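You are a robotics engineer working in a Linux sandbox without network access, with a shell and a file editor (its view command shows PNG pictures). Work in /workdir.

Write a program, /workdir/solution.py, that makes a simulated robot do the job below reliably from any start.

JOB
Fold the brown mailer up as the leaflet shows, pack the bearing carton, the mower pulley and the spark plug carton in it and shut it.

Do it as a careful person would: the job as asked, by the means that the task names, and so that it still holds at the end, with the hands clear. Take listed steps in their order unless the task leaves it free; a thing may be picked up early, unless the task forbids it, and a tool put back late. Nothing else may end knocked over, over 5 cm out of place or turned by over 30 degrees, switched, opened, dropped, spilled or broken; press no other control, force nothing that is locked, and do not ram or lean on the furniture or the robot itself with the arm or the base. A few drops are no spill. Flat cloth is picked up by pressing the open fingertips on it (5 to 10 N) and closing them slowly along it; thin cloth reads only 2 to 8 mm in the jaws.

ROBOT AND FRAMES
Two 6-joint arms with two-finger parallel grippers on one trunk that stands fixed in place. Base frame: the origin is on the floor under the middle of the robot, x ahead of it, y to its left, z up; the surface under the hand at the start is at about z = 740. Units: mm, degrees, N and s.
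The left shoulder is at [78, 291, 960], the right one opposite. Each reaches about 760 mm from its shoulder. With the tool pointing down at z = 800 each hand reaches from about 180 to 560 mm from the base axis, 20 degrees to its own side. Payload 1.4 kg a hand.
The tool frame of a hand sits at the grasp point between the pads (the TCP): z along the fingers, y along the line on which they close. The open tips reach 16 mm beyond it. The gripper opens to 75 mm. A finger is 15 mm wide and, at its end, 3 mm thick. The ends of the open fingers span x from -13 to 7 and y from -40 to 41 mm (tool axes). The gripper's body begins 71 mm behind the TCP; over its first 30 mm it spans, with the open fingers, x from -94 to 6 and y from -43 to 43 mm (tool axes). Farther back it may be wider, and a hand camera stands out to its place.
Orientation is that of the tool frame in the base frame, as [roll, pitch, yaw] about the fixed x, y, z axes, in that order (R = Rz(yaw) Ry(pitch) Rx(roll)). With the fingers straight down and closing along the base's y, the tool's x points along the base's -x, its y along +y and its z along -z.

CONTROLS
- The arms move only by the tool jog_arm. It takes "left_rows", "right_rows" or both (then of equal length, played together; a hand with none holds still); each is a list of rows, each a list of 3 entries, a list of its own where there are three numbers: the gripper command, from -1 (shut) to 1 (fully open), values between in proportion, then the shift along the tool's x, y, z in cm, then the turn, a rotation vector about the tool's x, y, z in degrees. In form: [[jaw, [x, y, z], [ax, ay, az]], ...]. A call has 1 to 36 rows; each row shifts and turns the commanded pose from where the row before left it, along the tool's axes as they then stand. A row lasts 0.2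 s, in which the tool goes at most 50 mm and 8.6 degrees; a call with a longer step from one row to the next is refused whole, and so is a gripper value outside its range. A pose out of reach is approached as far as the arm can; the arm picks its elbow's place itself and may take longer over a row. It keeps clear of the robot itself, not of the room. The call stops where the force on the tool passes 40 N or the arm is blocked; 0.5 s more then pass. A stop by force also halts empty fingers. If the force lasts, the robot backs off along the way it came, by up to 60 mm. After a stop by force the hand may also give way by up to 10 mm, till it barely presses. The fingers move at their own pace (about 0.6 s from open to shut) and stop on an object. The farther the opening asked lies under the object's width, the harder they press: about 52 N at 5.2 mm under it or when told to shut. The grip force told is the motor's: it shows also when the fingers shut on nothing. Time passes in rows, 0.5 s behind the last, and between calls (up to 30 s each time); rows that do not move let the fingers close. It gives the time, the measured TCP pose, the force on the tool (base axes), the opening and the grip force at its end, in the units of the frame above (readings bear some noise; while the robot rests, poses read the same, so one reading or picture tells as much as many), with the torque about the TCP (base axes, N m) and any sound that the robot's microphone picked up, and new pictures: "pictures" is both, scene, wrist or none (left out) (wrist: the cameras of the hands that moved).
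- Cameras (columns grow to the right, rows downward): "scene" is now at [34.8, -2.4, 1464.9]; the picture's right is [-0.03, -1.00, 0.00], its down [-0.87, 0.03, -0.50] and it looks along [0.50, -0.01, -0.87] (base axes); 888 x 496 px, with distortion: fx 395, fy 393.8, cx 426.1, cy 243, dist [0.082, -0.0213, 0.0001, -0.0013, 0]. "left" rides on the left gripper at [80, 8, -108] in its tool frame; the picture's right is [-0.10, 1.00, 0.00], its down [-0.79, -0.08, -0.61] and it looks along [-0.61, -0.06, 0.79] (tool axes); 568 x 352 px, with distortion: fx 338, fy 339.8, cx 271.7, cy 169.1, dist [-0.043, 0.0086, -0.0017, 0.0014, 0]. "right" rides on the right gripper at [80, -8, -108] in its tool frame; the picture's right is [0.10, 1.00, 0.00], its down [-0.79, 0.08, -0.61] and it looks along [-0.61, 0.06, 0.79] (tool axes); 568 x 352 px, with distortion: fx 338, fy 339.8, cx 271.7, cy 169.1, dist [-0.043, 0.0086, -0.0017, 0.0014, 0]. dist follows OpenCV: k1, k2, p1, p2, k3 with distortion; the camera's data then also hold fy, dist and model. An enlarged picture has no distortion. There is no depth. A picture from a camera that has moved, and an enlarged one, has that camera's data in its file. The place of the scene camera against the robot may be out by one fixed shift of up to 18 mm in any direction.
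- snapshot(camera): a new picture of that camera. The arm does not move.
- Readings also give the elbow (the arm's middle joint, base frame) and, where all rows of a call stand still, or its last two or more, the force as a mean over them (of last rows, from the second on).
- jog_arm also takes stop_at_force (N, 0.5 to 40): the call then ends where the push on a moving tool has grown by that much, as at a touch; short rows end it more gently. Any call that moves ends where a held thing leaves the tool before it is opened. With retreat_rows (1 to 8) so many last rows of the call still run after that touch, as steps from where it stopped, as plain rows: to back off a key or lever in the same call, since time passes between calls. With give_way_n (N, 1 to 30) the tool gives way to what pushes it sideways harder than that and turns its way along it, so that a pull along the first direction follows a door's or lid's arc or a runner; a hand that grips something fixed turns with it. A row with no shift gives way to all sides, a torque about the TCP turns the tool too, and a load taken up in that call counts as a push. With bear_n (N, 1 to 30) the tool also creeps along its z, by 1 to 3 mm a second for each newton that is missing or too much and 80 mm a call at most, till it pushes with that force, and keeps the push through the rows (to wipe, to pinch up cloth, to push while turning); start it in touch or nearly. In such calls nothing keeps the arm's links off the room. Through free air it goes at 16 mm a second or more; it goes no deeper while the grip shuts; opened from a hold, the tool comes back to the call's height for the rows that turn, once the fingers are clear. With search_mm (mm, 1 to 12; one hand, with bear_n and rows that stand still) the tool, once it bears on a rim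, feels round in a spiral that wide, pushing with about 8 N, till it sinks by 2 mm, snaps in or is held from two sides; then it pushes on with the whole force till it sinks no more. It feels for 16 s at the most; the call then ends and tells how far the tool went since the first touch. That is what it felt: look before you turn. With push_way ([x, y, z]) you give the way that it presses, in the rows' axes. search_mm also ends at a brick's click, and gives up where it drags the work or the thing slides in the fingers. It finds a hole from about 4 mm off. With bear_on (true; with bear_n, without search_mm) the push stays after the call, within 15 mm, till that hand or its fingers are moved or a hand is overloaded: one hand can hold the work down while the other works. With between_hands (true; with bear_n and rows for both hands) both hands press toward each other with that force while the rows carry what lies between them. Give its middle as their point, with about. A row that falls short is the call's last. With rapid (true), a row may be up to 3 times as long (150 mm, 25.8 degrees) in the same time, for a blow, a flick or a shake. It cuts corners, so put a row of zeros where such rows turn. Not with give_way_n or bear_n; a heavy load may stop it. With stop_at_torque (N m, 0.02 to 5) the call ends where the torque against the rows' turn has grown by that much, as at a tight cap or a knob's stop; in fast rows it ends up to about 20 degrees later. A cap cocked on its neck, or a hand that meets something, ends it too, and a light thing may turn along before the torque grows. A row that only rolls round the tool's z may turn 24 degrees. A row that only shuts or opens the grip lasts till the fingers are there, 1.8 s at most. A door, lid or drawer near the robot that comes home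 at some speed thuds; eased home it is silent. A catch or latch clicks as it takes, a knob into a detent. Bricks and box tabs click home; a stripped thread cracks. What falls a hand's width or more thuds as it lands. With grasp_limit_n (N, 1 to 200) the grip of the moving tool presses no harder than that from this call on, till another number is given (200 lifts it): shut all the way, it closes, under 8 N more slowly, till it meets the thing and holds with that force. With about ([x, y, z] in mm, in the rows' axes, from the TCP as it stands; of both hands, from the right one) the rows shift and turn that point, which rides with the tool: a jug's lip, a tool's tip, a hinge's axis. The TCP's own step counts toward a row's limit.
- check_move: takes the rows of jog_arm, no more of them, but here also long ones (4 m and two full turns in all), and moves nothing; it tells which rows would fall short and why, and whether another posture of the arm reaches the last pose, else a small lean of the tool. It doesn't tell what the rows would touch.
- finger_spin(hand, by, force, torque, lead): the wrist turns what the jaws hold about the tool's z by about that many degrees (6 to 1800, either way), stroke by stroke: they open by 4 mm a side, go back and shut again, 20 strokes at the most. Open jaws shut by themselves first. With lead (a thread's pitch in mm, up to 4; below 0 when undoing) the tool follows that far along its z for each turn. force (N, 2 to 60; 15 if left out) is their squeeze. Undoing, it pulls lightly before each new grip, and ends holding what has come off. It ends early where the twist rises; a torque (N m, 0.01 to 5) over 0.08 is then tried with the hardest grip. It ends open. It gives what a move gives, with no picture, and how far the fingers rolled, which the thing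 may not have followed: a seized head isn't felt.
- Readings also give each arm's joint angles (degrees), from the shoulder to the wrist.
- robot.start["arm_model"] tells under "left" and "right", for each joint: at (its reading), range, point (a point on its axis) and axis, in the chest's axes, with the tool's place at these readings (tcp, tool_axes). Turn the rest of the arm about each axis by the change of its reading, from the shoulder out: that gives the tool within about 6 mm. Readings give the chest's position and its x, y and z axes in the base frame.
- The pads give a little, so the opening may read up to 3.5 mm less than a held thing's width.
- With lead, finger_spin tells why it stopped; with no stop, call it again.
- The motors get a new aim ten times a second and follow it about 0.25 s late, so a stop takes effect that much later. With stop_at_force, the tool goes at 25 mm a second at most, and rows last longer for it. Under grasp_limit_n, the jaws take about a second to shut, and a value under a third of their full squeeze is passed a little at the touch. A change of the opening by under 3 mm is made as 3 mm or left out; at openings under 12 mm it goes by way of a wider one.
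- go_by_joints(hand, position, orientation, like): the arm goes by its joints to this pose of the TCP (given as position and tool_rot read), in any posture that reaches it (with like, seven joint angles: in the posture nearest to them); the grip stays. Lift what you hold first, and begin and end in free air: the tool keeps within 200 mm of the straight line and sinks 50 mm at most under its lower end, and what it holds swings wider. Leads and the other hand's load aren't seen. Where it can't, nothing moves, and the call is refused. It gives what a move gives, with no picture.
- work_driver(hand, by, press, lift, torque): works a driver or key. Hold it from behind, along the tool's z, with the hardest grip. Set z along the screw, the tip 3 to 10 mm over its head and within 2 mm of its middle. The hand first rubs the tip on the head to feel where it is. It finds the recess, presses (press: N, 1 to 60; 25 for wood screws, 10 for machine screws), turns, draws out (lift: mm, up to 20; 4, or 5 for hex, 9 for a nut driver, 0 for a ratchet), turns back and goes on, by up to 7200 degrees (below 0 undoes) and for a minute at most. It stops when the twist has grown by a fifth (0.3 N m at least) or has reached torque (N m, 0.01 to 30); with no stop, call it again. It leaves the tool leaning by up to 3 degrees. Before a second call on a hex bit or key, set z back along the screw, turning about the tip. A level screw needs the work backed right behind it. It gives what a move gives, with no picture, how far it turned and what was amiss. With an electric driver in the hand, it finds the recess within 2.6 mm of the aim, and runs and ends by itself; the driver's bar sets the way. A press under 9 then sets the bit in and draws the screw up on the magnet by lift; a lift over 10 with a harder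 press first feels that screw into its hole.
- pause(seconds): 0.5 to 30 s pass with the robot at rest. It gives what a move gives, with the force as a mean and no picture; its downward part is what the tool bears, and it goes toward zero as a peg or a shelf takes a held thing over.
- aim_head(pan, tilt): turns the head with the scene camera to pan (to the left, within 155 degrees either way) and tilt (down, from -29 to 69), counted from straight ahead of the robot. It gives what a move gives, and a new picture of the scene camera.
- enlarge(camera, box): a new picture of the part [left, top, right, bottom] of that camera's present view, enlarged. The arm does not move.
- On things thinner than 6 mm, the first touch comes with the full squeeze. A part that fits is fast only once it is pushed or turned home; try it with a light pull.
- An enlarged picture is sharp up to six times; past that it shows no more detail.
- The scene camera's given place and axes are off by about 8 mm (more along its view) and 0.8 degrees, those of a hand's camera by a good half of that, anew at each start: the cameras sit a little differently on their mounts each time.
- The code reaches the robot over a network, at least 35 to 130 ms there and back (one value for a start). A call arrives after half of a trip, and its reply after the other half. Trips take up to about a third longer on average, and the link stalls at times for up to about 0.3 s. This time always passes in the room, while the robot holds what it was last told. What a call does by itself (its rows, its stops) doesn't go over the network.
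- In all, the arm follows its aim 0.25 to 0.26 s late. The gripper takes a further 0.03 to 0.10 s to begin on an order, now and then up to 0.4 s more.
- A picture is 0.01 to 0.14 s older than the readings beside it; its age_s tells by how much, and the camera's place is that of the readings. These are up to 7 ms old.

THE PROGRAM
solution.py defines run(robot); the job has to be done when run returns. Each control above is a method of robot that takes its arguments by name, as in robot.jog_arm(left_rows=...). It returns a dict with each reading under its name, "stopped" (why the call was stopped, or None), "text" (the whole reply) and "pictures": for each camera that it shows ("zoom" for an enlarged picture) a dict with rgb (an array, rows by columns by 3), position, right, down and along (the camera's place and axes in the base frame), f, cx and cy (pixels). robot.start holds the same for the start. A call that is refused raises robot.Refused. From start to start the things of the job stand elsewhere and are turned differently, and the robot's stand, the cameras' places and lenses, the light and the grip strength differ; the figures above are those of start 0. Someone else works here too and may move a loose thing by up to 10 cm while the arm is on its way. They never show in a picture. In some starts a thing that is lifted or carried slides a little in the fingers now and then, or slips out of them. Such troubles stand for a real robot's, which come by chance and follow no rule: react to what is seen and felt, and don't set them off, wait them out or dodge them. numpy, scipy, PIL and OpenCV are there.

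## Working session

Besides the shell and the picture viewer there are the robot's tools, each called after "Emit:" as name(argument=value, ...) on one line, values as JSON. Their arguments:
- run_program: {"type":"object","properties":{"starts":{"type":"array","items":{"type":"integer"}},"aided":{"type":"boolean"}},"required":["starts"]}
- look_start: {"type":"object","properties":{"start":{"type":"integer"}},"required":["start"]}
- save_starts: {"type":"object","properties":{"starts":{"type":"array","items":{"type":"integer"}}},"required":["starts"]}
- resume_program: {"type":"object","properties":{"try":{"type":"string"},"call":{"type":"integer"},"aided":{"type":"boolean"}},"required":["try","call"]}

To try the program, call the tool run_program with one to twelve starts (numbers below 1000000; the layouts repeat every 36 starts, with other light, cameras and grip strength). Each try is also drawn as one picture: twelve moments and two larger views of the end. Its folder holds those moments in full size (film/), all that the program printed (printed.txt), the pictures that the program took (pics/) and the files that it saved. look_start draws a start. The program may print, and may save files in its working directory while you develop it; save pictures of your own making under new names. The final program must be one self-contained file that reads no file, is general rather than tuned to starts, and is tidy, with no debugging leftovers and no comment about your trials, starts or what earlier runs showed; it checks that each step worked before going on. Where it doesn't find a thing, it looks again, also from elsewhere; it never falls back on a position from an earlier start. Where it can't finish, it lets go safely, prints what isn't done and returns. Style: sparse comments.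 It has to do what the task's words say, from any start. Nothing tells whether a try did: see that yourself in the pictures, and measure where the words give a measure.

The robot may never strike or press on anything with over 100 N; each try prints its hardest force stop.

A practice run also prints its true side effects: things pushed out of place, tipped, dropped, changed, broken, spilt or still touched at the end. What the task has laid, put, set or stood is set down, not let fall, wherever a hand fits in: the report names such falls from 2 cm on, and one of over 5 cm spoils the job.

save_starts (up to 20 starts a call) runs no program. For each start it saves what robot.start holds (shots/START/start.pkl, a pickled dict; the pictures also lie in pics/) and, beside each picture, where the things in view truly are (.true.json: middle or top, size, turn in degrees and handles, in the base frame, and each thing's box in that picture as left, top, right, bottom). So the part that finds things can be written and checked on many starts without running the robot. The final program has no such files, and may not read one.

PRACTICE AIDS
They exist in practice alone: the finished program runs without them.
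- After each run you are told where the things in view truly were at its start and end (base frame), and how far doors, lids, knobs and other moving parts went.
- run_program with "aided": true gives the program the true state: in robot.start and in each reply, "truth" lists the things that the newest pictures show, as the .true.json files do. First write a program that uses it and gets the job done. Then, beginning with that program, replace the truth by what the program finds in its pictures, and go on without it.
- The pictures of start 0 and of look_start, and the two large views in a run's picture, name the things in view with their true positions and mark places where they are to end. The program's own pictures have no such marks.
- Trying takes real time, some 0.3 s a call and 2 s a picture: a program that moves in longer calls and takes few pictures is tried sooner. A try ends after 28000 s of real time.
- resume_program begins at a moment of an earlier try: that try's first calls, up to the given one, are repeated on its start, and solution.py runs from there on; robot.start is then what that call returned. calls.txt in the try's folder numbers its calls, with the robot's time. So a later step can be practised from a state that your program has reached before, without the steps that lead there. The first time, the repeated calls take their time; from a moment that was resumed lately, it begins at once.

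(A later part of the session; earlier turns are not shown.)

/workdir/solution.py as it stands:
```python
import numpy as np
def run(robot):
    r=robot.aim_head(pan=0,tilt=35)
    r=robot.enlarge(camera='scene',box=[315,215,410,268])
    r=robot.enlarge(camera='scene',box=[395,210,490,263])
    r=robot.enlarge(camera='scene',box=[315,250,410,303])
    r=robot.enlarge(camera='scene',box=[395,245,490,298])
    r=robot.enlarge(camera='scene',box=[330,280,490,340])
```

View /workdir/pics/m.png

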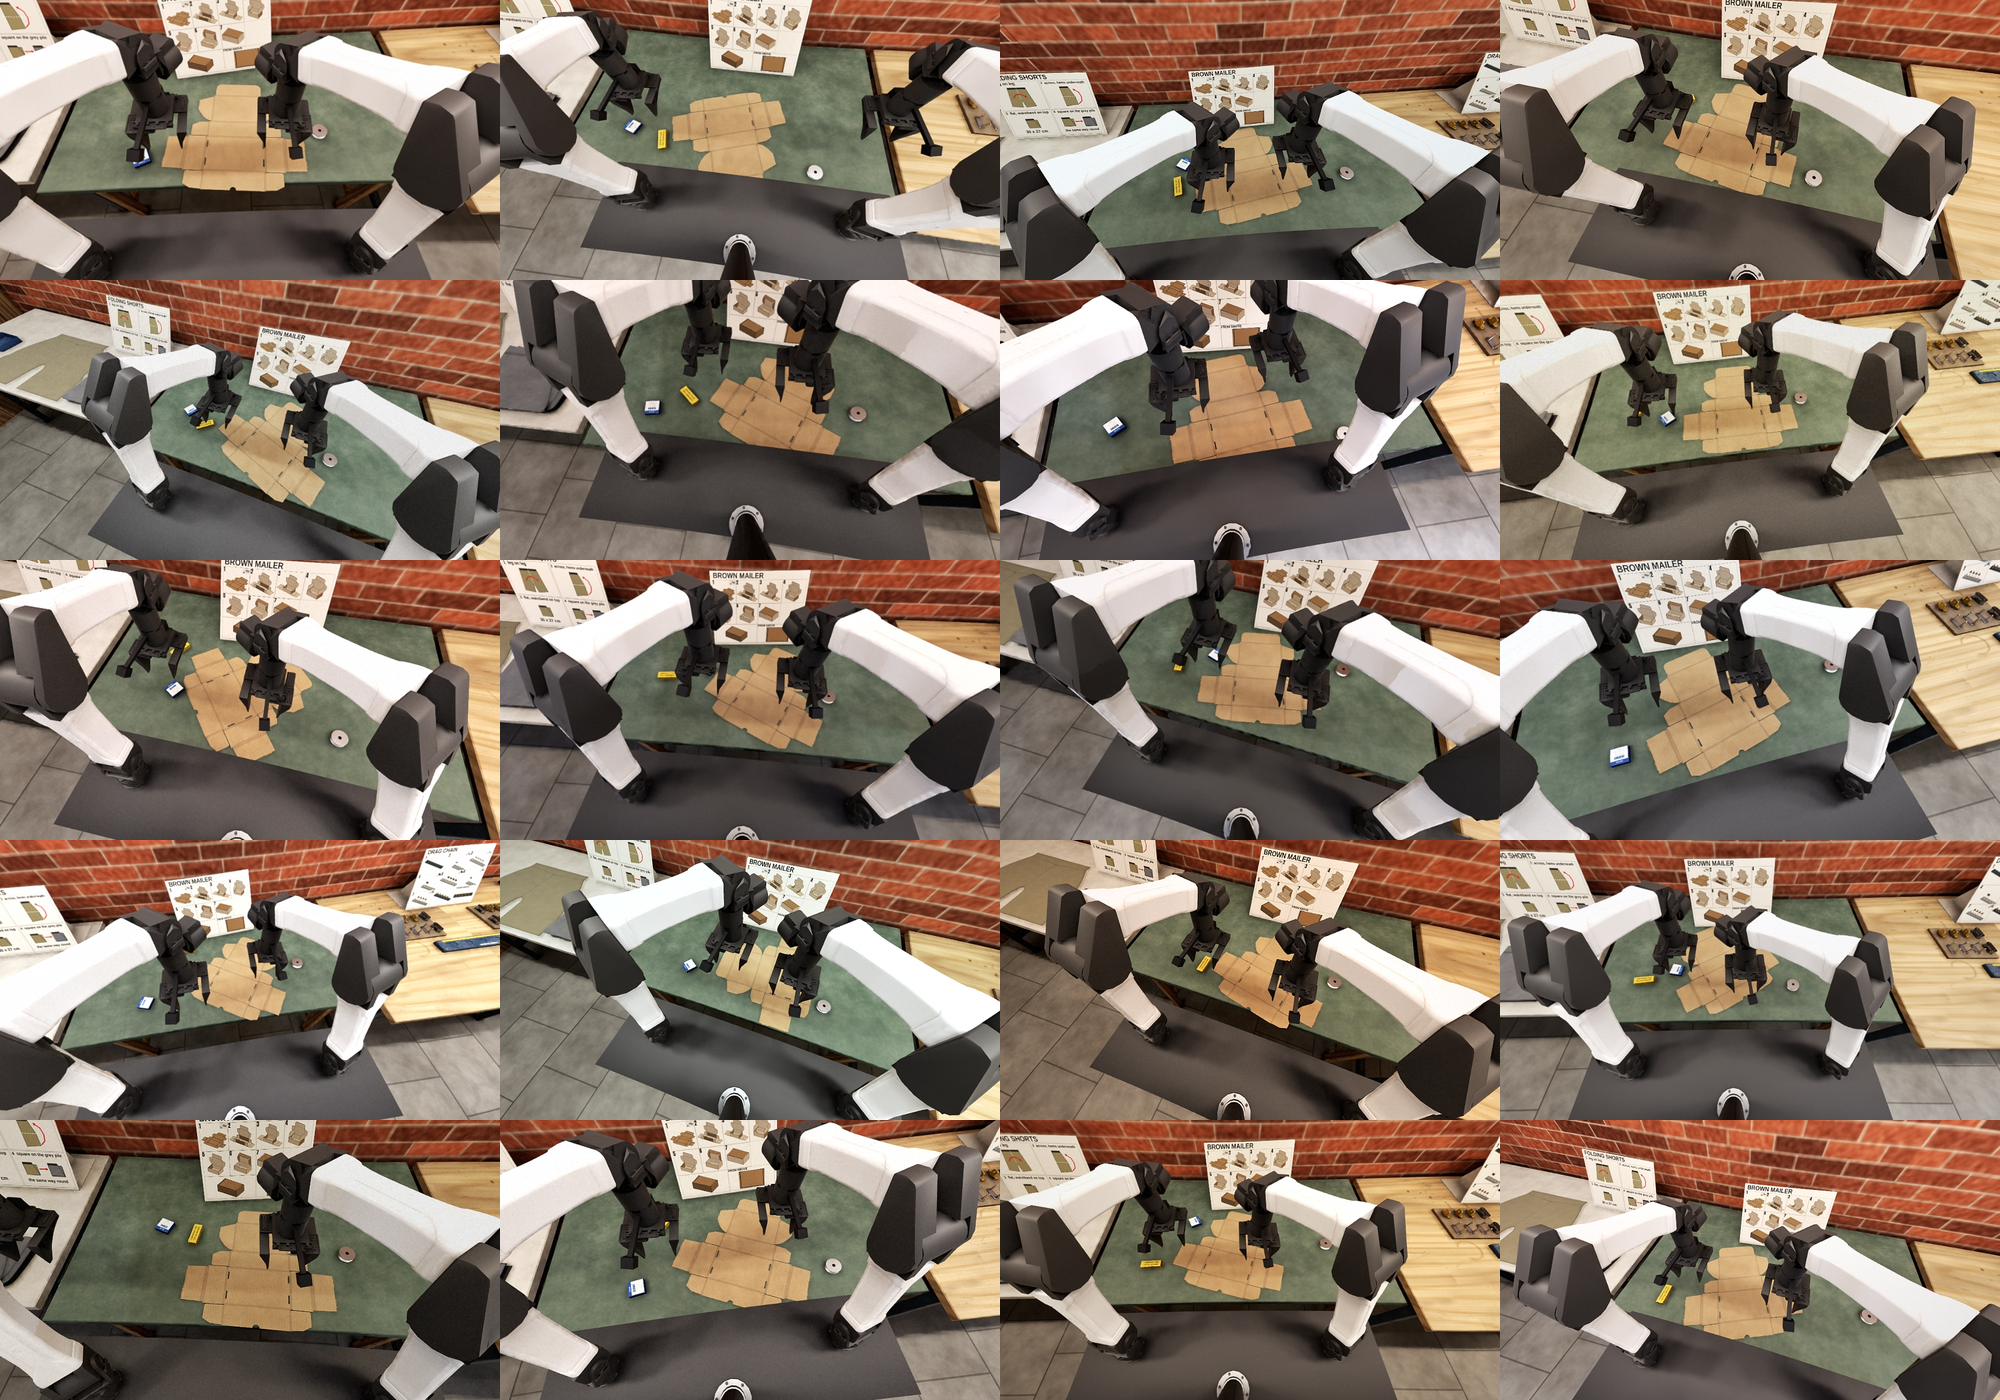

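```bash
cd /workdir; ls runs/003_start0/pics; python3 - <<'E'
from PIL import Image
import glob
f=sorted(glob.glob('runs/003_start0/pics/*zoom.png'))
ims=[Image.open(x) for x in f]
print([i.size for i in ims])
W,H=888,496
im=Image.new('RGB',(W*2,H*2))
for k in range(4): im.paste(ims[k],((k%2)*W,(k//2)*H))
im.save('pics/m.png')
E
```

```text
000_left.json
000_left.png
000_right.json
000_right.png
000_scene.json
000_scene.png
001_scene.json
001_scene.png
002_zoom.json
002_zoom.png
003_zoom.json
003_zoom.png
004_zoom.json
004_zoom.png
005_zoom.json
005_zoom.png
006_zoom.json
006_zoom.png
[(888, 498), (888, 498), (888, 498), (888, 498), (888, 498)]
```

View /workdir/pics/m.png

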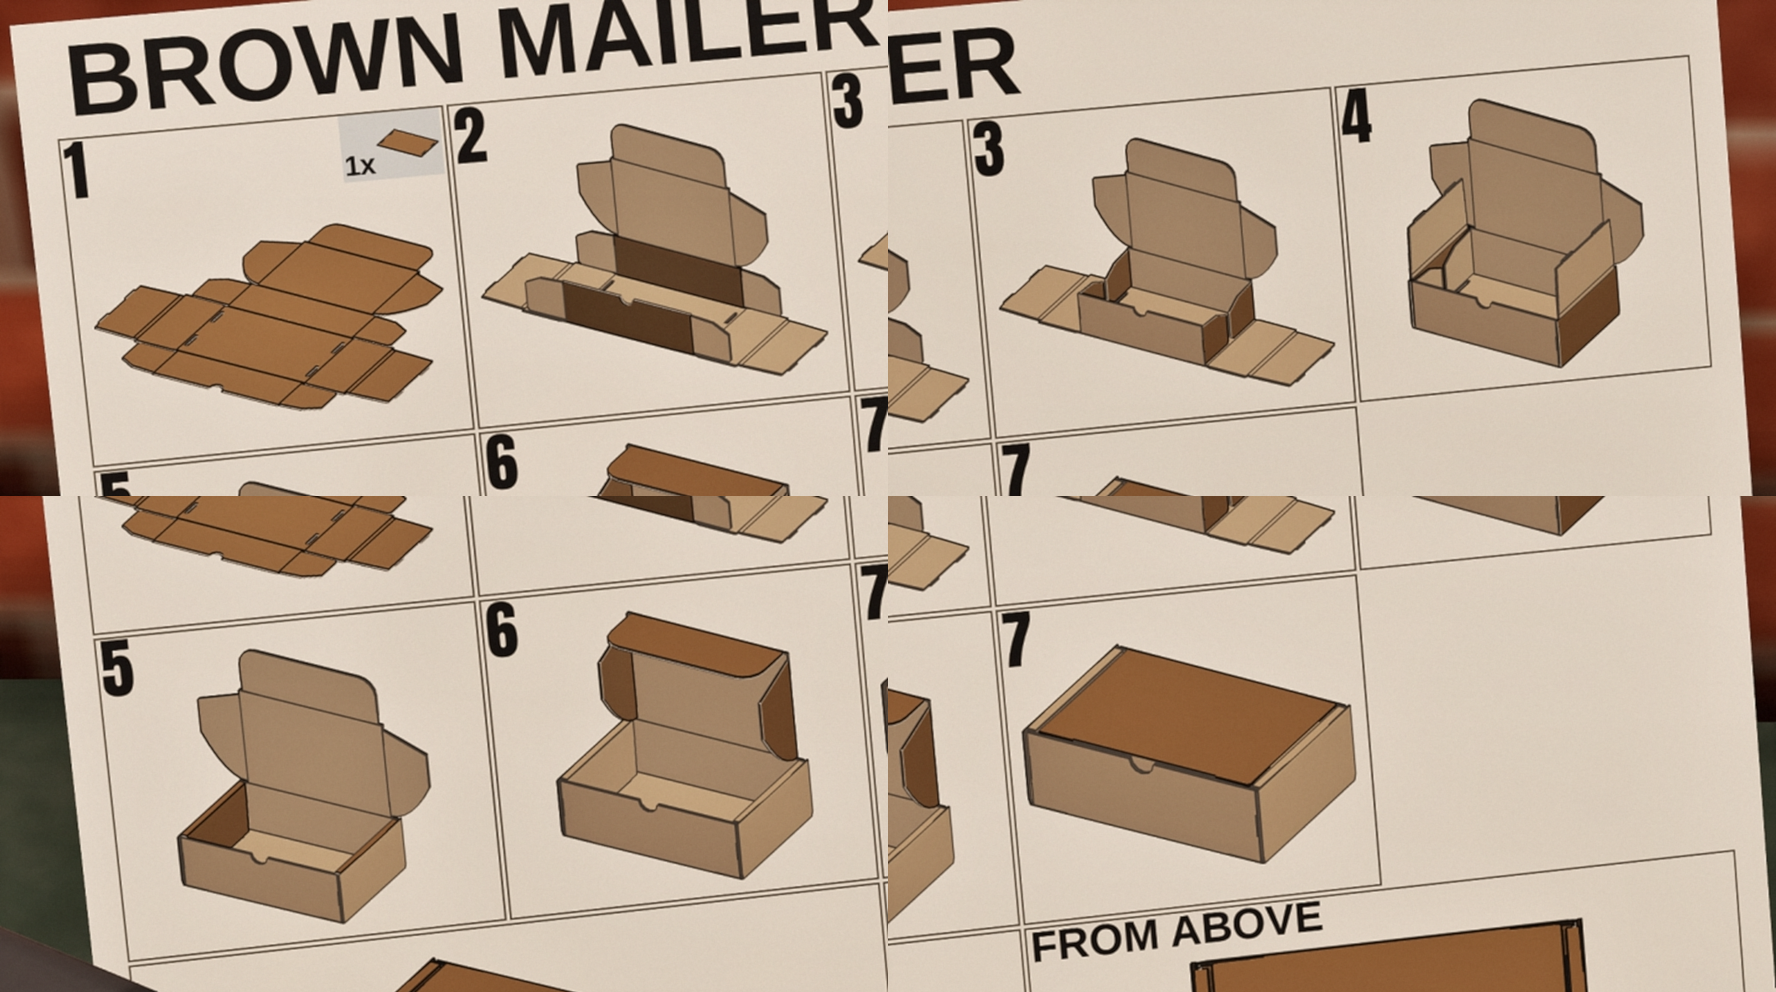

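View /workdir/runs/003_start0/film.png

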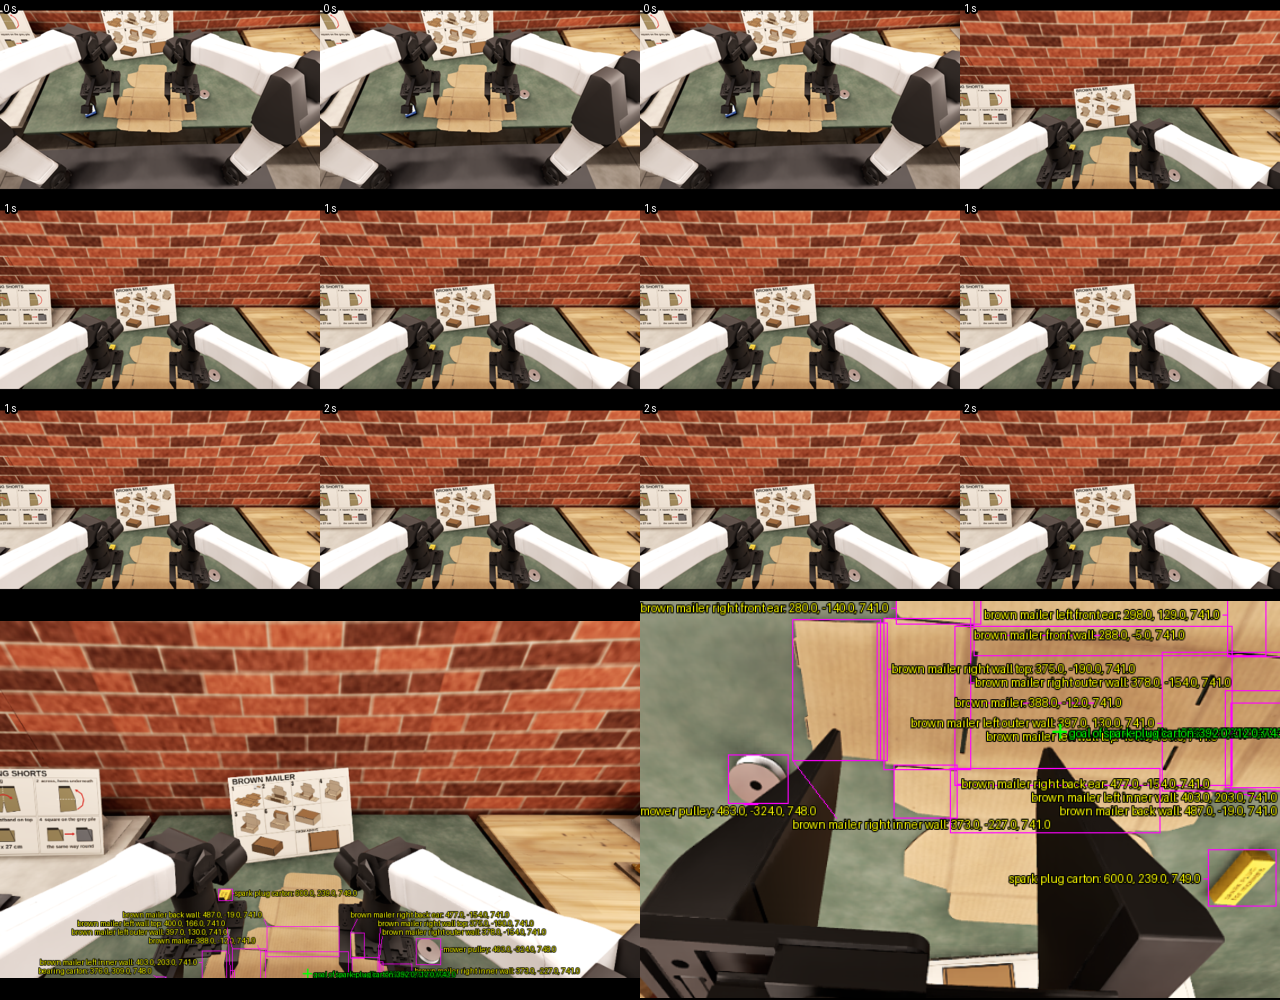

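```bash
cd /workdir; python3 - <<'E'
import json,glob,numpy as np,collections
D=collections.defaultdict(lambda:collections.defaultdict(list))
for s in range(20):
    T={}
    for c in ('scene','left','right'):
        for t in json.load(open(f'shots/{s}/pics/000_{c}.true.json'))['things']: T[t['name']]=t
    m=T['brown mailer']; a=np.radians(m['yaw']); R=np.array([[np.cos(a),np.sin(a),0],[-np.sin(a),np.cos(a),0],[0,0,1]])
    for n,t in T.items():
        if not n.startswith('brown mailer '): continue
        for k in ('centre','pivot','top'):
            if k in t: D[n][k].append(R@(np.array(t[k])-m['centre']))
        if 'handles' in t: D[n]['handle'].append(R@(np.array(t['handles'][0])-m['centre']))
        if 'axis' in t: D[n]['axis'].append(R@np.array(t['axis']))
        if 'shut_open' in t: D[n]['so'].append(t['shut_open'])
for n in sorted(D):
    print(n[13:],len(D[n].get('centre',[])),' '.join(f"{k}={np.round(np.mean(v,0),1).tolist()}" for k,v in D[n].items() if len(v)))
import pickle
st=pickle.load(open('shots/1/start.pkl','rb'))
print(st.keys()); print({k:v for k,v in st['pictures']['scene'].items() if k!='rgb'})
for s in range(20):
    st=pickle.load(open(f'shots/{s}/start.pkl','rb'))
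    print(s,st['left_position'],st['left_tool_rot'],st['right_position'],st['right_tool_rot'],st['head pan, tilt'],st['chest position'],st['pictures']['scene']['rgb'].shape[:2],st['pictures']['scene']['f'],st['pictures']['left']['f'])
E
pip list 2>/dev/null | head -40; which gcc g++ cc
```

```text
back wall 16 centre=[-0.1, 100.3, 0.0] pivot=[-0.1, 66.6, 0.0] axis=[1.0, -0.0, 0.0] so=[90.0, 0.0]
front wall 18 centre=[0.1, -99.5, 0.0] pivot=[0.1, -66.3, 0.0] axis=[-1.0, -0.0, 0.0] so=[90.0, 0.0]
inside 0 top=[-0.1, 4.1, 2.0]
left back ear 12 centre=[-134.8, 99.0, 0.0] pivot=[-104.8, 100.9, 0.0] handle=[-159.5, 94.9, 0.0] axis=[-0.0, 1.0, 0.0] so=[90.0, 0.0]
left front ear 19 centre=[-135.0, -98.6, 0.0] pivot=[-105.0, -100.6, 0.0] handle=[-159.5, -94.7, 0.0] axis=[-0.0, 1.0, 0.0] so=[90.0, 0.0]
left inner wall 16 centre=[-215.1, 0.3, 0.0] pivot=[-182.1, 0.1, 0.0] handle=[-240.4, 0.1, 0.0] axis=[0.0, 1.0, 0.0] so=[90.0, 0.0]
left lid wing 5 centre=[-122.9, 199.5, 0.0] pivot=[-97.7, 196.4, 0.0] handle=[-147.6, 213.2, 0.0] axis=[-0.0, 1.0, 0.0] so=[90.0, 0.0]
left outer wall 19 centre=[-142.2, -0.1, 0.0] pivot=[-108.3, 0.1, 0.0] axis=[-0.0, 1.0, 0.0] so=[90.0, 0.0]
left wall top 18 centre=[-178.9, 0.1, 0.0] pivot=[-175.4, 0.1, 0.0] axis=[-0.0, 1.0, 0.0] so=[90.0, 0.0]
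lid 4 centre=[-0.4, 198.3, 0.0] pivot=[-0.4, 133.2, 0.0] axis=[1.0, 0.0, 0.0] so=[90.0, 0.0]
right back ear 15 centre=[134.8, 99.0, 0.0] pivot=[104.8, 100.9, 0.0] handle=[159.3, 94.9, 0.0] axis=[-0.0, -1.0, 0.0] so=[90.0, 0.0]
right front ear 17 centre=[135.1, -98.4, 0.0] pivot=[104.9, -100.4, 0.0] handle=[159.5, -94.5, 0.0] axis=[0.0, -1.0, 0.0] so=[90.0, 0.0]
right inner wall 17 centre=[215.1, 0.3, 0.0] pivot=[182.1, 0.1, 0.0] handle=[240.3, 0.2, 0.0] axis=[-0.0, -1.0, 0.0] so=[90.0, 0.0]
right lid wing 6 centre=[121.7, 199.8, 0.0] pivot=[96.5, 197.1, 0.0] handle=[146.7, 213.9, 0.0] axis=[0.0, -1.0, 0.0] so=[90.0, 0.0]
right outer wall 19 centre=[141.8, 0.2, 0.0] pivot=[108.2, 0.2, 0.0] axis=[0.0, -1.0, 0.0] so=[90.0, 0.0]
right wall top 18 centre=[178.9, 0.2, 0.0] pivot=[175.2, 0.4, 0.0] axis=[0.0, -1.0, 0.0] so=[90.0, 0.0]
tuck flap 1 centre=[-0.9, 293.1, 0.0] pivot=[-0.4, 263.0, 0.0] handle=[-0.5, 315.1, 0.0] axis=[1.0, 0.0, 0.0] so=[90.0, 0.0]
dict_keys(['stopped', 'text', 'clock', 'left_position', 'left_tool_rot', 'left_ft_force', 'left_torque', 'left_grip_width', 'left_finger_force', 'left_joint angles', 'left_elbow', 'right_position', 'right_tool_rot', 'right_ft_force', 'right_torque', 'right_grip_width', 'right_finger_force', 'right_joint angles', 'right_elbow', 'chest position', 'chest axes', 'head pan, tilt', 'pictures', 'arm_model'])
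{'position': array([  24.7,    8.9, 1457.1]), 'right': array([ 0.125 , -0.9922,  0.    ]), 'down': array([-0.9053, -0.114 , -0.4092]), 'along': array([ 0.406 ,  0.0511, -0.9125]), 'f': 319.6, 'cx': 426.1, 'cy': 243.0, 'fy': 318.7, 'dist': array([ 0.082 , -0.0213,  0.0001, -0.0013,  0.    ]), 'model': 'radial', 'age_s': 0.019}
0 [299.4, 151.4, 977.3] [179.9, 0.4, 180.0] [307.4, -130.2, 951.8] [179.4, 0.1, -180.0] [-1.7, 60.0] [-0.0, -0.2, 960.0] (496, 888) 395.0 338.0
1 [307.6, 358.1, 952.3] [-179.6, 0.2, 179.5] [309.0, -369.1, 950.1] [-179.3, -0.6, 179.9] [7.2, 65.8] [-0.1, -0.1, 960.0] (496, 888) 319.6 338.0
2 [266.3, 66.0, 980.7] [-180.0, 0.5, 179.9] [281.8, -179.3, 999.8] [179.6, 0.0, 179.9] [-2.9, 51.3] [-0.1, -0.0, 960.0] (496, 888) 316.2 338.0
3 [263.3, 296.6, 951.4] [179.6, 0.3, -179.9] [272.5, 9.5, 951.5] [179.5, -0.1, -179.8] [11.6, 62.0] [-0.0, 0.0, 960.0] (496, 888) 374.5 338.0
4 [331.7, 216.6, 951.5] [179.8, 0.3, 180.0] [326.4, -72.6, 951.1] [-179.9, 0.3, -179.8] [19.8, 55.0] [-0.0, -0.1, 959.9] (496, 888) 310.4 338.0
5 [354.6, 166.0, 951.7] [179.0, -1.3, -180.0] [260.2, -85.1, 998.8] [179.9, 0.3, -179.9] [7.1, 68.3] [-0.1, 0.0, 960.0] (496, 888) 346.9 338.0
6 [263.4, 65.3, 986.7] [-179.2, -0.4, 179.9] [347.3, -189.0, 951.4] [179.6, 0.2, -180.0] [-9.4, 67.0] [-0.1, -0.1, 960.2] (496, 888) 373.8 338.0
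7 [327.1, 217.6, 950.9] [179.2, -1.2, -180.0] [312.8, -115.4, 951.7] [179.4, 0.1, -179.8] [-6.6, 62.2] [-0.0, 0.0, 959.9] (496, 888) 316.4 338.0
8 [330.0, 312.3, 952.3] [179.6, 0.0, 179.9] [273.0, 3.9, 952.2] [179.6, -0.1, -179.9] [13.0, 61.7] [0.0, -0.0, 960.0] (496, 888) 387.2 338.0
9 [307.2, 132.5, 1010.6] [-179.4, 0.1, -179.9] [309.3, -122.9, 984.4] [179.9, -0.4, -179.8] [5.0, 60.6] [-0.0, -0.0, 960.1] (496, 888) 343.1 338.0
10 [327.8, 219.9, 990.7] [-179.9, -0.1, 180.0] [269.3, -51.7, 972.8] [179.9, 0.3, 179.9] [16.4, 64.0] [-0.2, -0.1, 959.9] (496, 888) 339.3 338.0
11 [359.6, 163.3, 951.4] [-179.6, 0.0, -180.0] [319.5, -96.0, 951.6] [179.5, 0.1, -179.9] [-14.7, 61.3] [0.0, 0.0, 960.0] (496, 888) 404.1 338.0
12 [254.9, 92.7, 1007.9] [-179.3, -0.3, 179.8] [360.1, -159.7, 951.4] [179.6, -0.2, -180.0] [-8.5, 57.9] [-0.2, 0.1, 960.2] (496, 888) 300.7 338.0
13 [299.2, 147.5, 1021.9] [-179.8, -0.3, 179.9] [267.5, -56.1, 987.9] [179.8, 0.2, -179.8] [18.8, 61.4] [0.2, -0.1, 959.9] (496, 888) 303.8 338.0
14 [311.6, 242.7, 951.6] [-179.7, 0.2, -179.9] [268.0, -48.3, 951.8] [179.5, -0.1, -180.0] [19.8, 61.2] [-0.1, -0.0, 960.0] (496, 888) 319.6 338.0
15 [353.2, 183.3, 951.0] [-179.5, 0.9, -179.9] [272.4, -33.3, 951.0] [179.9, 0.5, -179.9] [-0.1, 61.9] [-0.1, -0.0, 959.9] (496, 888) 310.9 338.0
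16 [326.2, 531.0, 952.7] [179.1, 0.2, -179.9] [319.3, -95.6, 976.6] [179.8, 0.0, -179.9] [2.9, 60.0] [0.1, 0.1, 960.0] (496, 888) 412.9 338.0
17 [302.6, 145.5, 977.9] [179.9, 0.4, 180.0] [349.9, -178.8, 951.7] [179.8, -0.7, -179.9] [-7.5, 63.9] [0.2, -0.0, 959.8] (496, 888) 371.6 338.0
18 [374.5, 221.9, 953.7] [179.4, -0.9, -180.0] [323.4, -82.4, 951.2] [179.7, 0.0, 180.0] [-1.0, 60.7] [-0.1, -0.0, 960.1] (496, 888) 315.4 338.0
19 [296.7, 259.4, 951.3] [-179.6, 0.0, 180.0] [268.0, -55.5, 973.2] [-180.0, 0.2, -180.0] [15.0, 54.2] [-0.0, 0.0, 960.2] (496, 888) 309.5 338.0which: no gcc in (/usr/local/sbin:/usr/local/bin:/usr/sbin:/usr/bin:/sbin:/bin)
which: no g++ in (/usr/local/sbin:/usr/local/bin:/usr/sbin:/usr/bin:/sbin:/bin)
which: no cc in (/usr/local/sbin:/usr/local/bin:/usr/sbin:/usr/bin:/sbin:/bin)
```

```bash
cd /workdir; python3 -c "
import importlib.metadata as m
print([(d.metadata['Name'],d.version) for d in m.distributions()])"
python3 - <<'E'
import pickle,numpy as np
np.set_printoptions(precision=2,suppress=True)
# home-configuration geometry of the arms
def rot(a,t):
    a=np.array(a,float);a/=np.linalg.norm(a);K=np.array([[0,-a[2],a[1]],[a[2],0,-a[0]],[-a[1],a[0],0]]);t=np.radians(t)
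    return np.eye(3)+np.sin(t)*K+(1-np.cos(t))*K@K
for s in (0,1,5):
  st=pickle.load(open(f'shots/{s}/start.pkl','rb'))
  for h in ('left','right'):
    m=st['arm_model'][h]; P=np.array(m['point']);A=np.array(m['axis']);tcp=np.array(m['tcp']);T=np.array(m['tool_axes']).T
    tgt=[0,0,0,90,0,90,0]
    for j in range(7):
        if j==2: continue
        R=rot(A[j],tgt[j]-m['at'][j]); p=P[j].copy()
        for k in range(j+1,7): P[k]=p+R@(P[k]-p); A[k]=R@A[k]
        tcp=p+R@(tcp-p); T=R@T
    print(s,h,np.round(P,1).tolist(),np.round(A,2).tolist(),tcp,np.round(T,2).tolist())
E
```

```text
[('opencv-python-headless', '4.12.0.88'), ('PyOpenGL', '3.1.10'), ('scipy', '1.16.1'), ('pillow', '12.3.0'), ('fsspec', '2024.12.0'), ('numpy', '2.3.5'), ('absl-py', '2.2.2'), ('glfw', '2.10.0'), ('mujoco', '3.10.0'), ('etils', '1.12.0'), ('typing_extensions', '4.15.0'), ('importlib_resources', '6.4.4'), ('zipp', '3.21.0')]
0 left [[60.0, 300.0, -40.9], [80.0, 299.9, 0.0], [80.0, 299.9, 0.0], [80.0, 300.0, 264.0], [325.0, 300.0, 324.0], [399.1, 300.0, 363.5], [434.3, 300.0, 324.0]] [[0.0, 0.0, -1.0], [-0.0, 1.0, 0.0], [0.0, 0.0, 0.0], [-0.0, 1.0, 0.0], [-0.0, 1.0, 0.0], [0.0, -0.0, 1.0], [-1.0, -0.0, -0.0]] [565.28 300.09 280.02] [[0.0, -0.0, 1.0], [0.0, 1.0, 0.0], [-1.0, 0.0, 0.0]]
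0 right [[60.0, -300.0, -40.9], [80.0, -300.0, 0.0], [80.0, -300.0, 0.0], [80.0, -300.0, 264.0], [325.1, -300.0, 324.0], [399.0, -300.0, 363.5], [434.4, -300.0, 324.0]] [[0.0, 0.0, 1.0], [-0.0, 1.0, 0.0], [0.0, 0.0, 0.0], [-0.0, 1.0, -0.0], [-0.0, 1.0, -0.0], [-0.0, -0.0, -1.0], [1.0, -0.0, -0.0]] [ 565.38 -300.01  279.95] [[-0.0, 0.0, 1.0], [0.0, 1.0, -0.0], [-1.0, 0.0, -0.0]]
1 left [[60.0, 300.0, -40.9], [80.0, 300.0, 0.0], [80.0, 300.0, 0.0], [80.0, 300.0, 264.0], [325.0, 300.0, 324.0], [399.0, 300.0, 363.5], [434.3, 300.0, 324.0]] [[0.0, 0.0, -1.0], [0.0, 1.0, 0.0], [0.0, 0.0, 0.0], [0.0, 1.0, -0.0], [0.0, 1.0, 0.0], [-0.0, 0.0, 1.0], [-1.0, -0.0, -0.0]] [565.31 300.   280.02] [[0.0, -0.0, 1.0], [0.0, 1.0, 0.0], [-1.0, 0.0, 0.0]]
1 right [[60.0, -300.0, -40.9], [80.0, -300.0, 0.0], [80.0, -300.0, 0.0], [80.0, -299.9, 264.0], [325.0, -300.0, 324.0], [398.9, -300.0, 363.5], [434.3, -300.0, 324.0]] [[0.0, 0.0, 1.0], [0.0, 1.0, 0.0], [0.0, 0.0, 0.0], [0.0, 1.0, -0.0], [0.0, 1.0, -0.0], [0.0, -0.0, -1.0], [1.0, -0.0, 0.0]] [ 565.22 -300.07  279.99] [[0.0, 0.0, 1.0], [-0.0, 1.0, -0.0], [-1.0, -0.0, 0.0]]
5 left [[60.0, 300.0, -40.9], [80.0, 300.0, 0.0], [80.0, 300.0, 0.0], [80.0, 300.0, 264.0], [324.9, 300.0, 324.0], [399.0, 300.0, 363.5], [434.3, 300.0, 324.0]] [[0.0, 0.0, -1.0], [-0.0, 1.0, 0.0], [0.0, 0.0, 0.0], [-0.0, 1.0, 0.0], [-0.0, 1.0, 0.0], [0.0, -0.0, 1.0], [-1.0, -0.0, -0.0]] [565.26 300.01 280.  ] [[0.0, -0.0, 1.0], [-0.0, 1.0, 0.0], [-1.0, -0.0, 0.0]]
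5 right [[60.0, -300.0, -40.9], [80.0, -300.0, 0.0], [80.0, -300.0, 0.0], [80.0, -299.9, 264.0], [325.0, -300.0, 324.0], [399.1, -300.0, 363.5], [434.3, -300.0, 323.9]] [[0.0, 0.0, 1.0], [0.0, 1.0, 0.0], [0.0, 0.0, 0.0], [0.0, 1.0, -0.0], [0.0, 1.0, -0.0], [-0.0, 0.0, -1.0], [1.0, -0.0, 0.0]] [ 565.28 -299.97  279.97] [[-0.0, -0.0, 1.0], [-0.0, 1.0, -0.0], [-1.0, -0.0, 0.0]]
```

```bash
mkdir -p /workdir/dev; cd /workdir
cat > dev/kin.py <<'E'
import numpy as np
from scipy.spatial.transform import Rotation as Rot

def rotv(v):
    return Rot.from_rotvec(np.radians(v)).as_matrix()
def rx(a): return rotv([a,0,0])
def ry(a): return rotv([0,a,0])
def rz(a): return rotv([0,0,a])
def pose(p,R=np.eye(3)):
    T=np.eye(4);T[:3,:3]=R;T[:3,3]=p;return T
def inv(T):
    R=T[:3,:3].T;return pose(-R@T[:3,3],R)
def unit(v):
    v=np.asarray(v,float);return v/np.linalg.norm(v)
def rvec(R): return np.degrees(Rot.from_matrix(R).as_rotvec())
def frame(z,x):
    z=unit(z);x=np.asarray(x,float);x=unit(x-z*(x@z));return np.c_[x,np.cross(z,x),z]
DOWN=np.diag([-1.,1,-1])
LO=np.array([-148,-88,2,-88,2,-118.]);HI=np.array([173,118,175,88,178,118.])
def fk(side,q,all=False):
    s=1 if side=='left' else -1
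    R=rz(-s*q[0]);p=np.array([60,300*s,960.])+R@[20,0,0];P=[p]
    R=R@ry(q[1]);p=p+R@[0,0,264];P.append(p)
    R=R@ry(q[2]-90);p=p+R@[245,0,60];P.append(p)
    R=R@ry(q[3]);p=p+R@[74,0,0];P.append(p)
    R=R@rz(s*(q[4]-90))@rx(-s*q[5])
    T=pose(p+R@[166.3,0,-44],R@np.array([[0,0,1],[0,1,0],[-1,0,0.]]))
    return (T,P) if all else T
def ik(side,T):
    s=1 if side=='left' else -1
    w=T[:3,3]+T[:3,:3]@[-44,0,-166.3]
    d=w-[60,300*s,960];a=np.arctan2(d[1],d[0]);Rb=rz(np.degrees(a))
    M=Rb.T@T[:3,:3]@np.array([[0,0,1],[0,1,0],[-1,0,0.]]).T
    e=M[:,0];yaw=np.degrees(np.arcsin(np.clip(e[1],-1,1)));pit=np.degrees(np.arctan2(-e[2],e[0]))
    if pit<-120:pit+=360
    N=(ry(pit)@rz(yaw)).T@M;roll=np.degrees(np.arctan2(N[2,1],N[1,1]))
    c=Rb.T@d-[20,0,0]-ry(pit)@[74,0,0];r=np.hypot(c[0],c[2]);L=np.hypot(245,60)
    k=(r*r-264**2-L*L)/(2*264*L)
    if abs(k)>1:return None
    b=np.arccos(k);q1=np.degrees(np.arctan2(c[0],c[2])-np.arctan2(L*np.sin(b),264+L*np.cos(b)))
    q2=np.degrees(b+np.arctan2(60,245))
    return np.array([-s*np.degrees(a),q1,q2,pit-q1-q2+90,90+s*yaw,-s*roll])
def margin(side,T):
    q=ik(side,T)
    if q is None:return -99
    return min((q-np.maximum(LO,[-999,-999,20,-999,-999,-999])).min(),(HI-q).min())
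E
python3 - <<'E'
import sys;sys.path.insert(0,'dev')
from kin import *
import pickle
np.set_printoptions(precision=1,suppress=True)
for s in (0,1,5,16):
  st=pickle.load(open(f'shots/{s}/start.pkl','rb'))
  for h in ('left','right'):
    q=np.delete(st[h+'_joint angles'],2);T=fk(h,q)
    print(T[:3,3],st[h+'_position'],Rot.from_matrix(T[:3,:3]).as_euler('xyz',degrees=True),st[h+'_tool_rot'],ik(h,T)-q)
# reach with tool down at z=756
for tilt in (0,20,40):
  print('tilt',tilt)
  for x in range(750,50,-50):
    print(x,' '.join('%3d'%margin('right',pose([x,y,756],ry(-tilt)@DOWN)) for y in range(350,-650,-50)))
E
```

```text
[299.3 151.6 976.9] [299.4, 151.4, 977.3] [ 179.9    0.4 -180. ] [179.9, 0.4, 180.0] [ 0.  0.  0. -0.  0.  0.]
[ 307.4 -130.4  951.7] [307.4, -130.2, 951.8] [ 179.5    0.1 -180. ] [179.4, 0.1, -180.0] [-0.  0.  0.  0.  0. -0.]
[307.8 358.6 952.6] [307.6, 358.1, 952.3] [-179.7    0.3  179.5] [-179.6, 0.2, 179.5] [ 0.  0. -0.  0.  0.  0.]
[ 309.1 -368.9  949.9] [309.0, -369.1, 950.1] [-179.3   -0.6  179.9] [-179.3, -0.6, 179.9] [ 0. -0.  0.  0.  0.  0.]
[354.5 166.  951.8] [354.6, 166.0, 951.7] [179.   -1.3 179.9] [179.0, -1.3, -180.0] [ 0.  0.  0. -0.  0. -0.]
[260.2 -85.2 998.7] [260.2, -85.1, 998.8] [ 179.9    0.3 -179.9] [179.9, 0.3, -179.9] [ 0.  0. -0.  0.  0.  0.]
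[326.2 530.8 952.4] [326.2, 531.0, 952.7] [ 179.2    0.1 -179.9] [179.1, 0.2, -179.9] [ 0. -0. -0.  0.  0.  0.]
[319.3 -95.7 976.6] [319.3, -95.6, 976.6] [ 179.8   -0.  -179.8] [179.8, 0.0, -179.9] [ 0. -0.  0. -0.  0.  0.]
tilt 0
750 -99 -99 -99 -99 -99 -99 -99 -99 -99 -99 -99 -99 -99 -99 -99 -99 -99 -99 -99 -99
700 -99 -99 -99 -99 -99 -99 -99 -99 -99 -99 -99 -99 -99 -99 -99 -99 -99 -99 -99 -99
650 -99 -99 -99 -99 -99 -99 -99 -99 -99 -99 -99 -99 -99 -99 -99 -99 -99 -99 -99 -99
600 -99 -99 -99 -99 -99 -99 -99 -99 -99 -99 -99 -99 -99 -99 -99 -99 -99 -99 -99 -99
550 -99 -99 -99 -99 -99 -99 -99 -99 -99 -99 -99 -99 -99   0 -99 -99 -99 -99 -99 -99
500 -99 -99 -99 -99 -99 -99 -99 -99 -99  17  26  30  32  33  32  30  26  17 -99 -99
450 -99 -99 -99 -99 -99 -99 -99  13  28  35  39  41  43  44  43  41  39  35  28  13
400 -99 -99 -99 -99 -99 -99  21  32  39  44  47  50  51  52  51  50  47  44  39  32
350 -99 -99 -99 -99 -99  20  33  41  47  51  54  57  57  56  57  57  54  51  47  41
300 -99 -99 -99 -99   5  31  40  47  53  57  53  47  44  43  44  47  53  57  53  47
250 -99 -99 -99 -99  26  38  46  52  58  49  41  35  32  30  32  35  41  49  58  52
200 -99 -99 -99   4  33  42  50  56  50  40  31  25  20  19  20  25  31  40  50  56
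150 -99 -99 -99  22  36  46  48  52  43  32  23  15   9   7   9  15  23  32  43  52
100 -99 -99 -99  26  38  39  41  43  38  26  16   7   0  -2   0   7  16  26  38  43
tilt 20
750 -99 -99 -99 -99 -99 -99 -99 -99 -99 -99 -99 -99 -99 -99 -99 -99 -99 -99 -99 -99
700 -99 -99 -99 -99 -99 -99 -99 -99 -99 -99 -99 -99 -99 -99 -99 -99 -99 -99 -99 -99
650 -99 -99 -99 -99 -99 -99 -99 -99 -99 -99 -99 -99 -99 -99 -99 -99 -99 -99 -99 -99
600 -99 -99 -99 -99 -99 -99 -99 -99 -99 -99  20  30  35  36  35  30  20 -99 -99 -99
550 -99 -99 -99 -99 -99 -99 -99 -99  26  41  50  56  59  60  59  56  50  41  26 -99
500 -99 -99 -99 -99 -99 -99   9  36  51  59  64  67  69  69  69  67  64  59  51  36
450 -99 -99 -99 -99 -99   9  39  54  61  67  70  65  62  61  62  65  70  67  61  54
400 -99 -99 -99 -99 -99  36  52  60  67  63  56  51  48  47  48  51  56  63  67  60
350 -99 -99 -99 -99  26  47  57  64  61  52  45  39  35  34  35  39  45  52  61  64
300 -99 -99 -99 -99  40  51  60  63  52  42  34  28  24  22  24  28  34  42  52  63
250 -99 -99 -99  20  43  52  55  56  44  34  25  18  13  11  13  18  25  34  44  56
200 -99 -99 -99  30  43  46  48  51  39  28  17   9   2   0   2   9  17  28  39  51
150 -99 -99 -99  31  37  39  40  42  35  24  12   2  -5  -8  -5   2  12  24  35  42
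100 -99 -99 -99  29  31  31  32  32  33  22  11   0  -8 -10  -8   0  11  22  33  32
tilt 40
750 -99 -99 -99 -99 -99 -99 -99 -99 -99 -99 -99 -99 -99 -99 -99 -99 -99 -99 -99 -99
700 -99 -99 -99 -99 -99 -99 -99 -99 -99 -99 -99  13  21  23  21  13 -99 -99 -99 -99
650 -99 -99 -99 -99 -99 -99 -99 -99  12  31  41  48  51  52  51  48  41  31  12 -99
600 -99 -99 -99 -99 -99 -99 -99  28  44  55  63  65  67  67  67  65  63  55  44  28
550 -99 -99 -99 -99 -99 -99  34  51  63  68  71  70  67  66  67  70  71  68  63  51
500 -99 -99 -99 -99 -99  32  52  63  66  67  60  56  53  52  53  56  60  67  66  63
450 -99 -99 -99 -99  23  49  59  61  64  55  48  43  40  38  40  43  48  55  64  61
400 -99 -99 -99 -99  40  55  57  59  54  44  37  31  27  26  27  31  37  44  54  59
350 -99 -99 -99  20  50  53  54  56  45  35  27  20  16  14  16  20  27  35  45  56
300 -99 -99 -99  31  50  51  52  51  39  28  18  10   5   3   5  10  18  28  39  51
250 -99 -99 -99  36  46  48  50  47  34  22  11   2  -5  -7  -5   2  11  22  34  47
200 -99 -99 -99  37  38  40  41  44  32  20   8  -3 -13 -99 -13  -3   8  20  32  44
150 -99 -99 -99  30  30  31  31  32  33  21   9  -2 -13 -63 -13  -2   9  21  33  32
100 -99 -99 -99  23  22  21  20  19  18  15  11   4 -12 -62 -12   4  11  15  18  19
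```

```bash
cd /workdir; cat > dev/base.py <<'E'
SIDES=('left','right')
np.set_printoptions(precision=1,suppress=True,linewidth=200)
def lerp(A,B,t):
    return pose(A[:3,3]+t*(B[:3,3]-A[:3,3]),A[:3,:3]@rotv(t*rvec(A[:3,:3].T@B[:3,:3])))
class Rig:
    def __init__(s,robot):
        s.robot=robot;s.r=robot.start
        s.cmd={h:s.read(h) for h in SIDES};s.jaw={h:s.r[h+'_grip_width']/37.5-1 for h in SIDES}
    def read(s,h):
        return pose(s.r[h+'_position'],Rot.from_euler('xyz',s.r[h+'_tool_rot'],degrees=True).as_matrix())
    def call(s,name,**k):
        s.r=getattr(s.robot,name)(**k);return s.r
    def play(s,paths,**k):
        n=max(len(p) for p in paths.values())
        for i in range(0,n,36):
            a={}
            for h,p in paths.items():
                p=p+[p[-1]]*(n-len(p));rows=[]
                for T,j in p[i:i+36]:
                    D=inv(s.cmd[h])@T;rows.append([float(j),(D[:3,3]/10).tolist(),rvec(D[:3,:3]).tolist()]);s.cmd[h]=T;s.jaw[h]=j
                a[h+'_rows']=rows
            kk=dict(k)
            if i+36<n:kk.pop('pictures',None)
            s.call('jog_arm',**a,**kk)
            if s.r['stopped']:
                print('STOP',s.r['stopped']);break
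        return s.r
    def line(s,h,Ts,jaw=None,mm=35,deg=8,start=None):
        A=s.cmd[h] if start is None else start;out=[];jaw=s.jaw[h] if jaw is None else jaw
        for B in Ts:
            n=max(1,int(np.ceil(max(np.linalg.norm(B[:3,3]-A[:3,3])/mm,np.linalg.norm(rvec(A[:3,:3].T@B[:3,:3]))/deg))))
            out+=[(lerp(A,B,(i+1)/n),jaw) for i in range(n)];A=B
        return out
    def go(s,left=None,right=None,jaw=None,mm=35,deg=8,**k):
        P={}
        for h,T in zip(SIDES,(left,right)):
            if T is not None:P[h]=s.line(h,T if isinstance(T,list) else [T],jaw,mm,deg)
        return s.play(P,**k)
    def show(s,tag='',hs=SIDES):
        for h in hs:
            T=s.read(h);C=s.cmd[h]
            print(tag,h[0],'t%.1f'%s.r['clock'],'p',T[:3,3],'err',T[:3,3]-C[:3,3],rvec(T[:3,:3]@C[:3,:3].T),'F',np.array(s.r[h+'_ft_force']),'w',s.r[h+'_grip_width'])
E
cat > dev/b.sh <<'E'
#!/bin/bash
# build solution.py from dev parts
cd /workdir; cat $(for f in "$@"; do echo dev/$f.py; done) > solution.py; python3 -m py_compile solution.py
E
chmod +x dev/b.sh
cat > dev/e1.py <<'E'
def run(robot):
    g=Rig(robot)
    g.go(pose([300,400,950],DOWN),pose([300,-400,950],DOWN),pictures='scene');g.show('away')
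    g.call('enlarge',camera='scene',box=[270,140,570,350])
    g.call('enlarge',camera='scene',box=[270,235,420,345])
    g.call('enlarge',camera='scene',box=[330,140,520,250])
    for i in range(2):
        g.go(g.cmd['left'],g.cmd['right']);g.show('still')
    for d in ([0,0,-100],[0,0,5],[0,0,5],[0,0,5],[0,0,-5],[0,0,-5],[5,0,0],[5,0,0],[-5,0,0],[-5,0,0],[0,5,0],[0,5,0],[0,-5,0],[0,-5,0]):
        g.go(right=pose(d)@g.cmd['right']);g.show(str(d),['right'])
    # gripper views: tool z along +y
    al=np.array(robot.start['pictures']['scene']['along']);c=np.array(robot.start['pictures']['scene']['position'])
    p=c+al*480
    for nm,x,jaw in (('a',-al,1),('b',-al,-1),('c',np.cross(al,[0,1,0]),-1),('d',-np.cross(al,[0,1,0]),-1),('e',al,-1)):
        T=pose(p+[0,30,0],frame([0,1,0],x));print(nm,ik('right',T))
        if margin('right',T)<0:continue
        try:
            g.call('go_by_joints',hand='right',position=T[:3,3].tolist(),orientation=Rot.from_matrix(T[:3,:3]).as_euler('xyz',degrees=True).tolist())
        except robot.Refused as e:
            print(e);continue
        g.cmd['right']=T
        g.go(right=[T]*4,jaw=jaw,pictures='wrist');g.show(nm,['right'])
        g.call('enlarge',camera='scene',box=[380,150,640,340])
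E
dev/b.sh kin base e1
```

```text
(no output)
```

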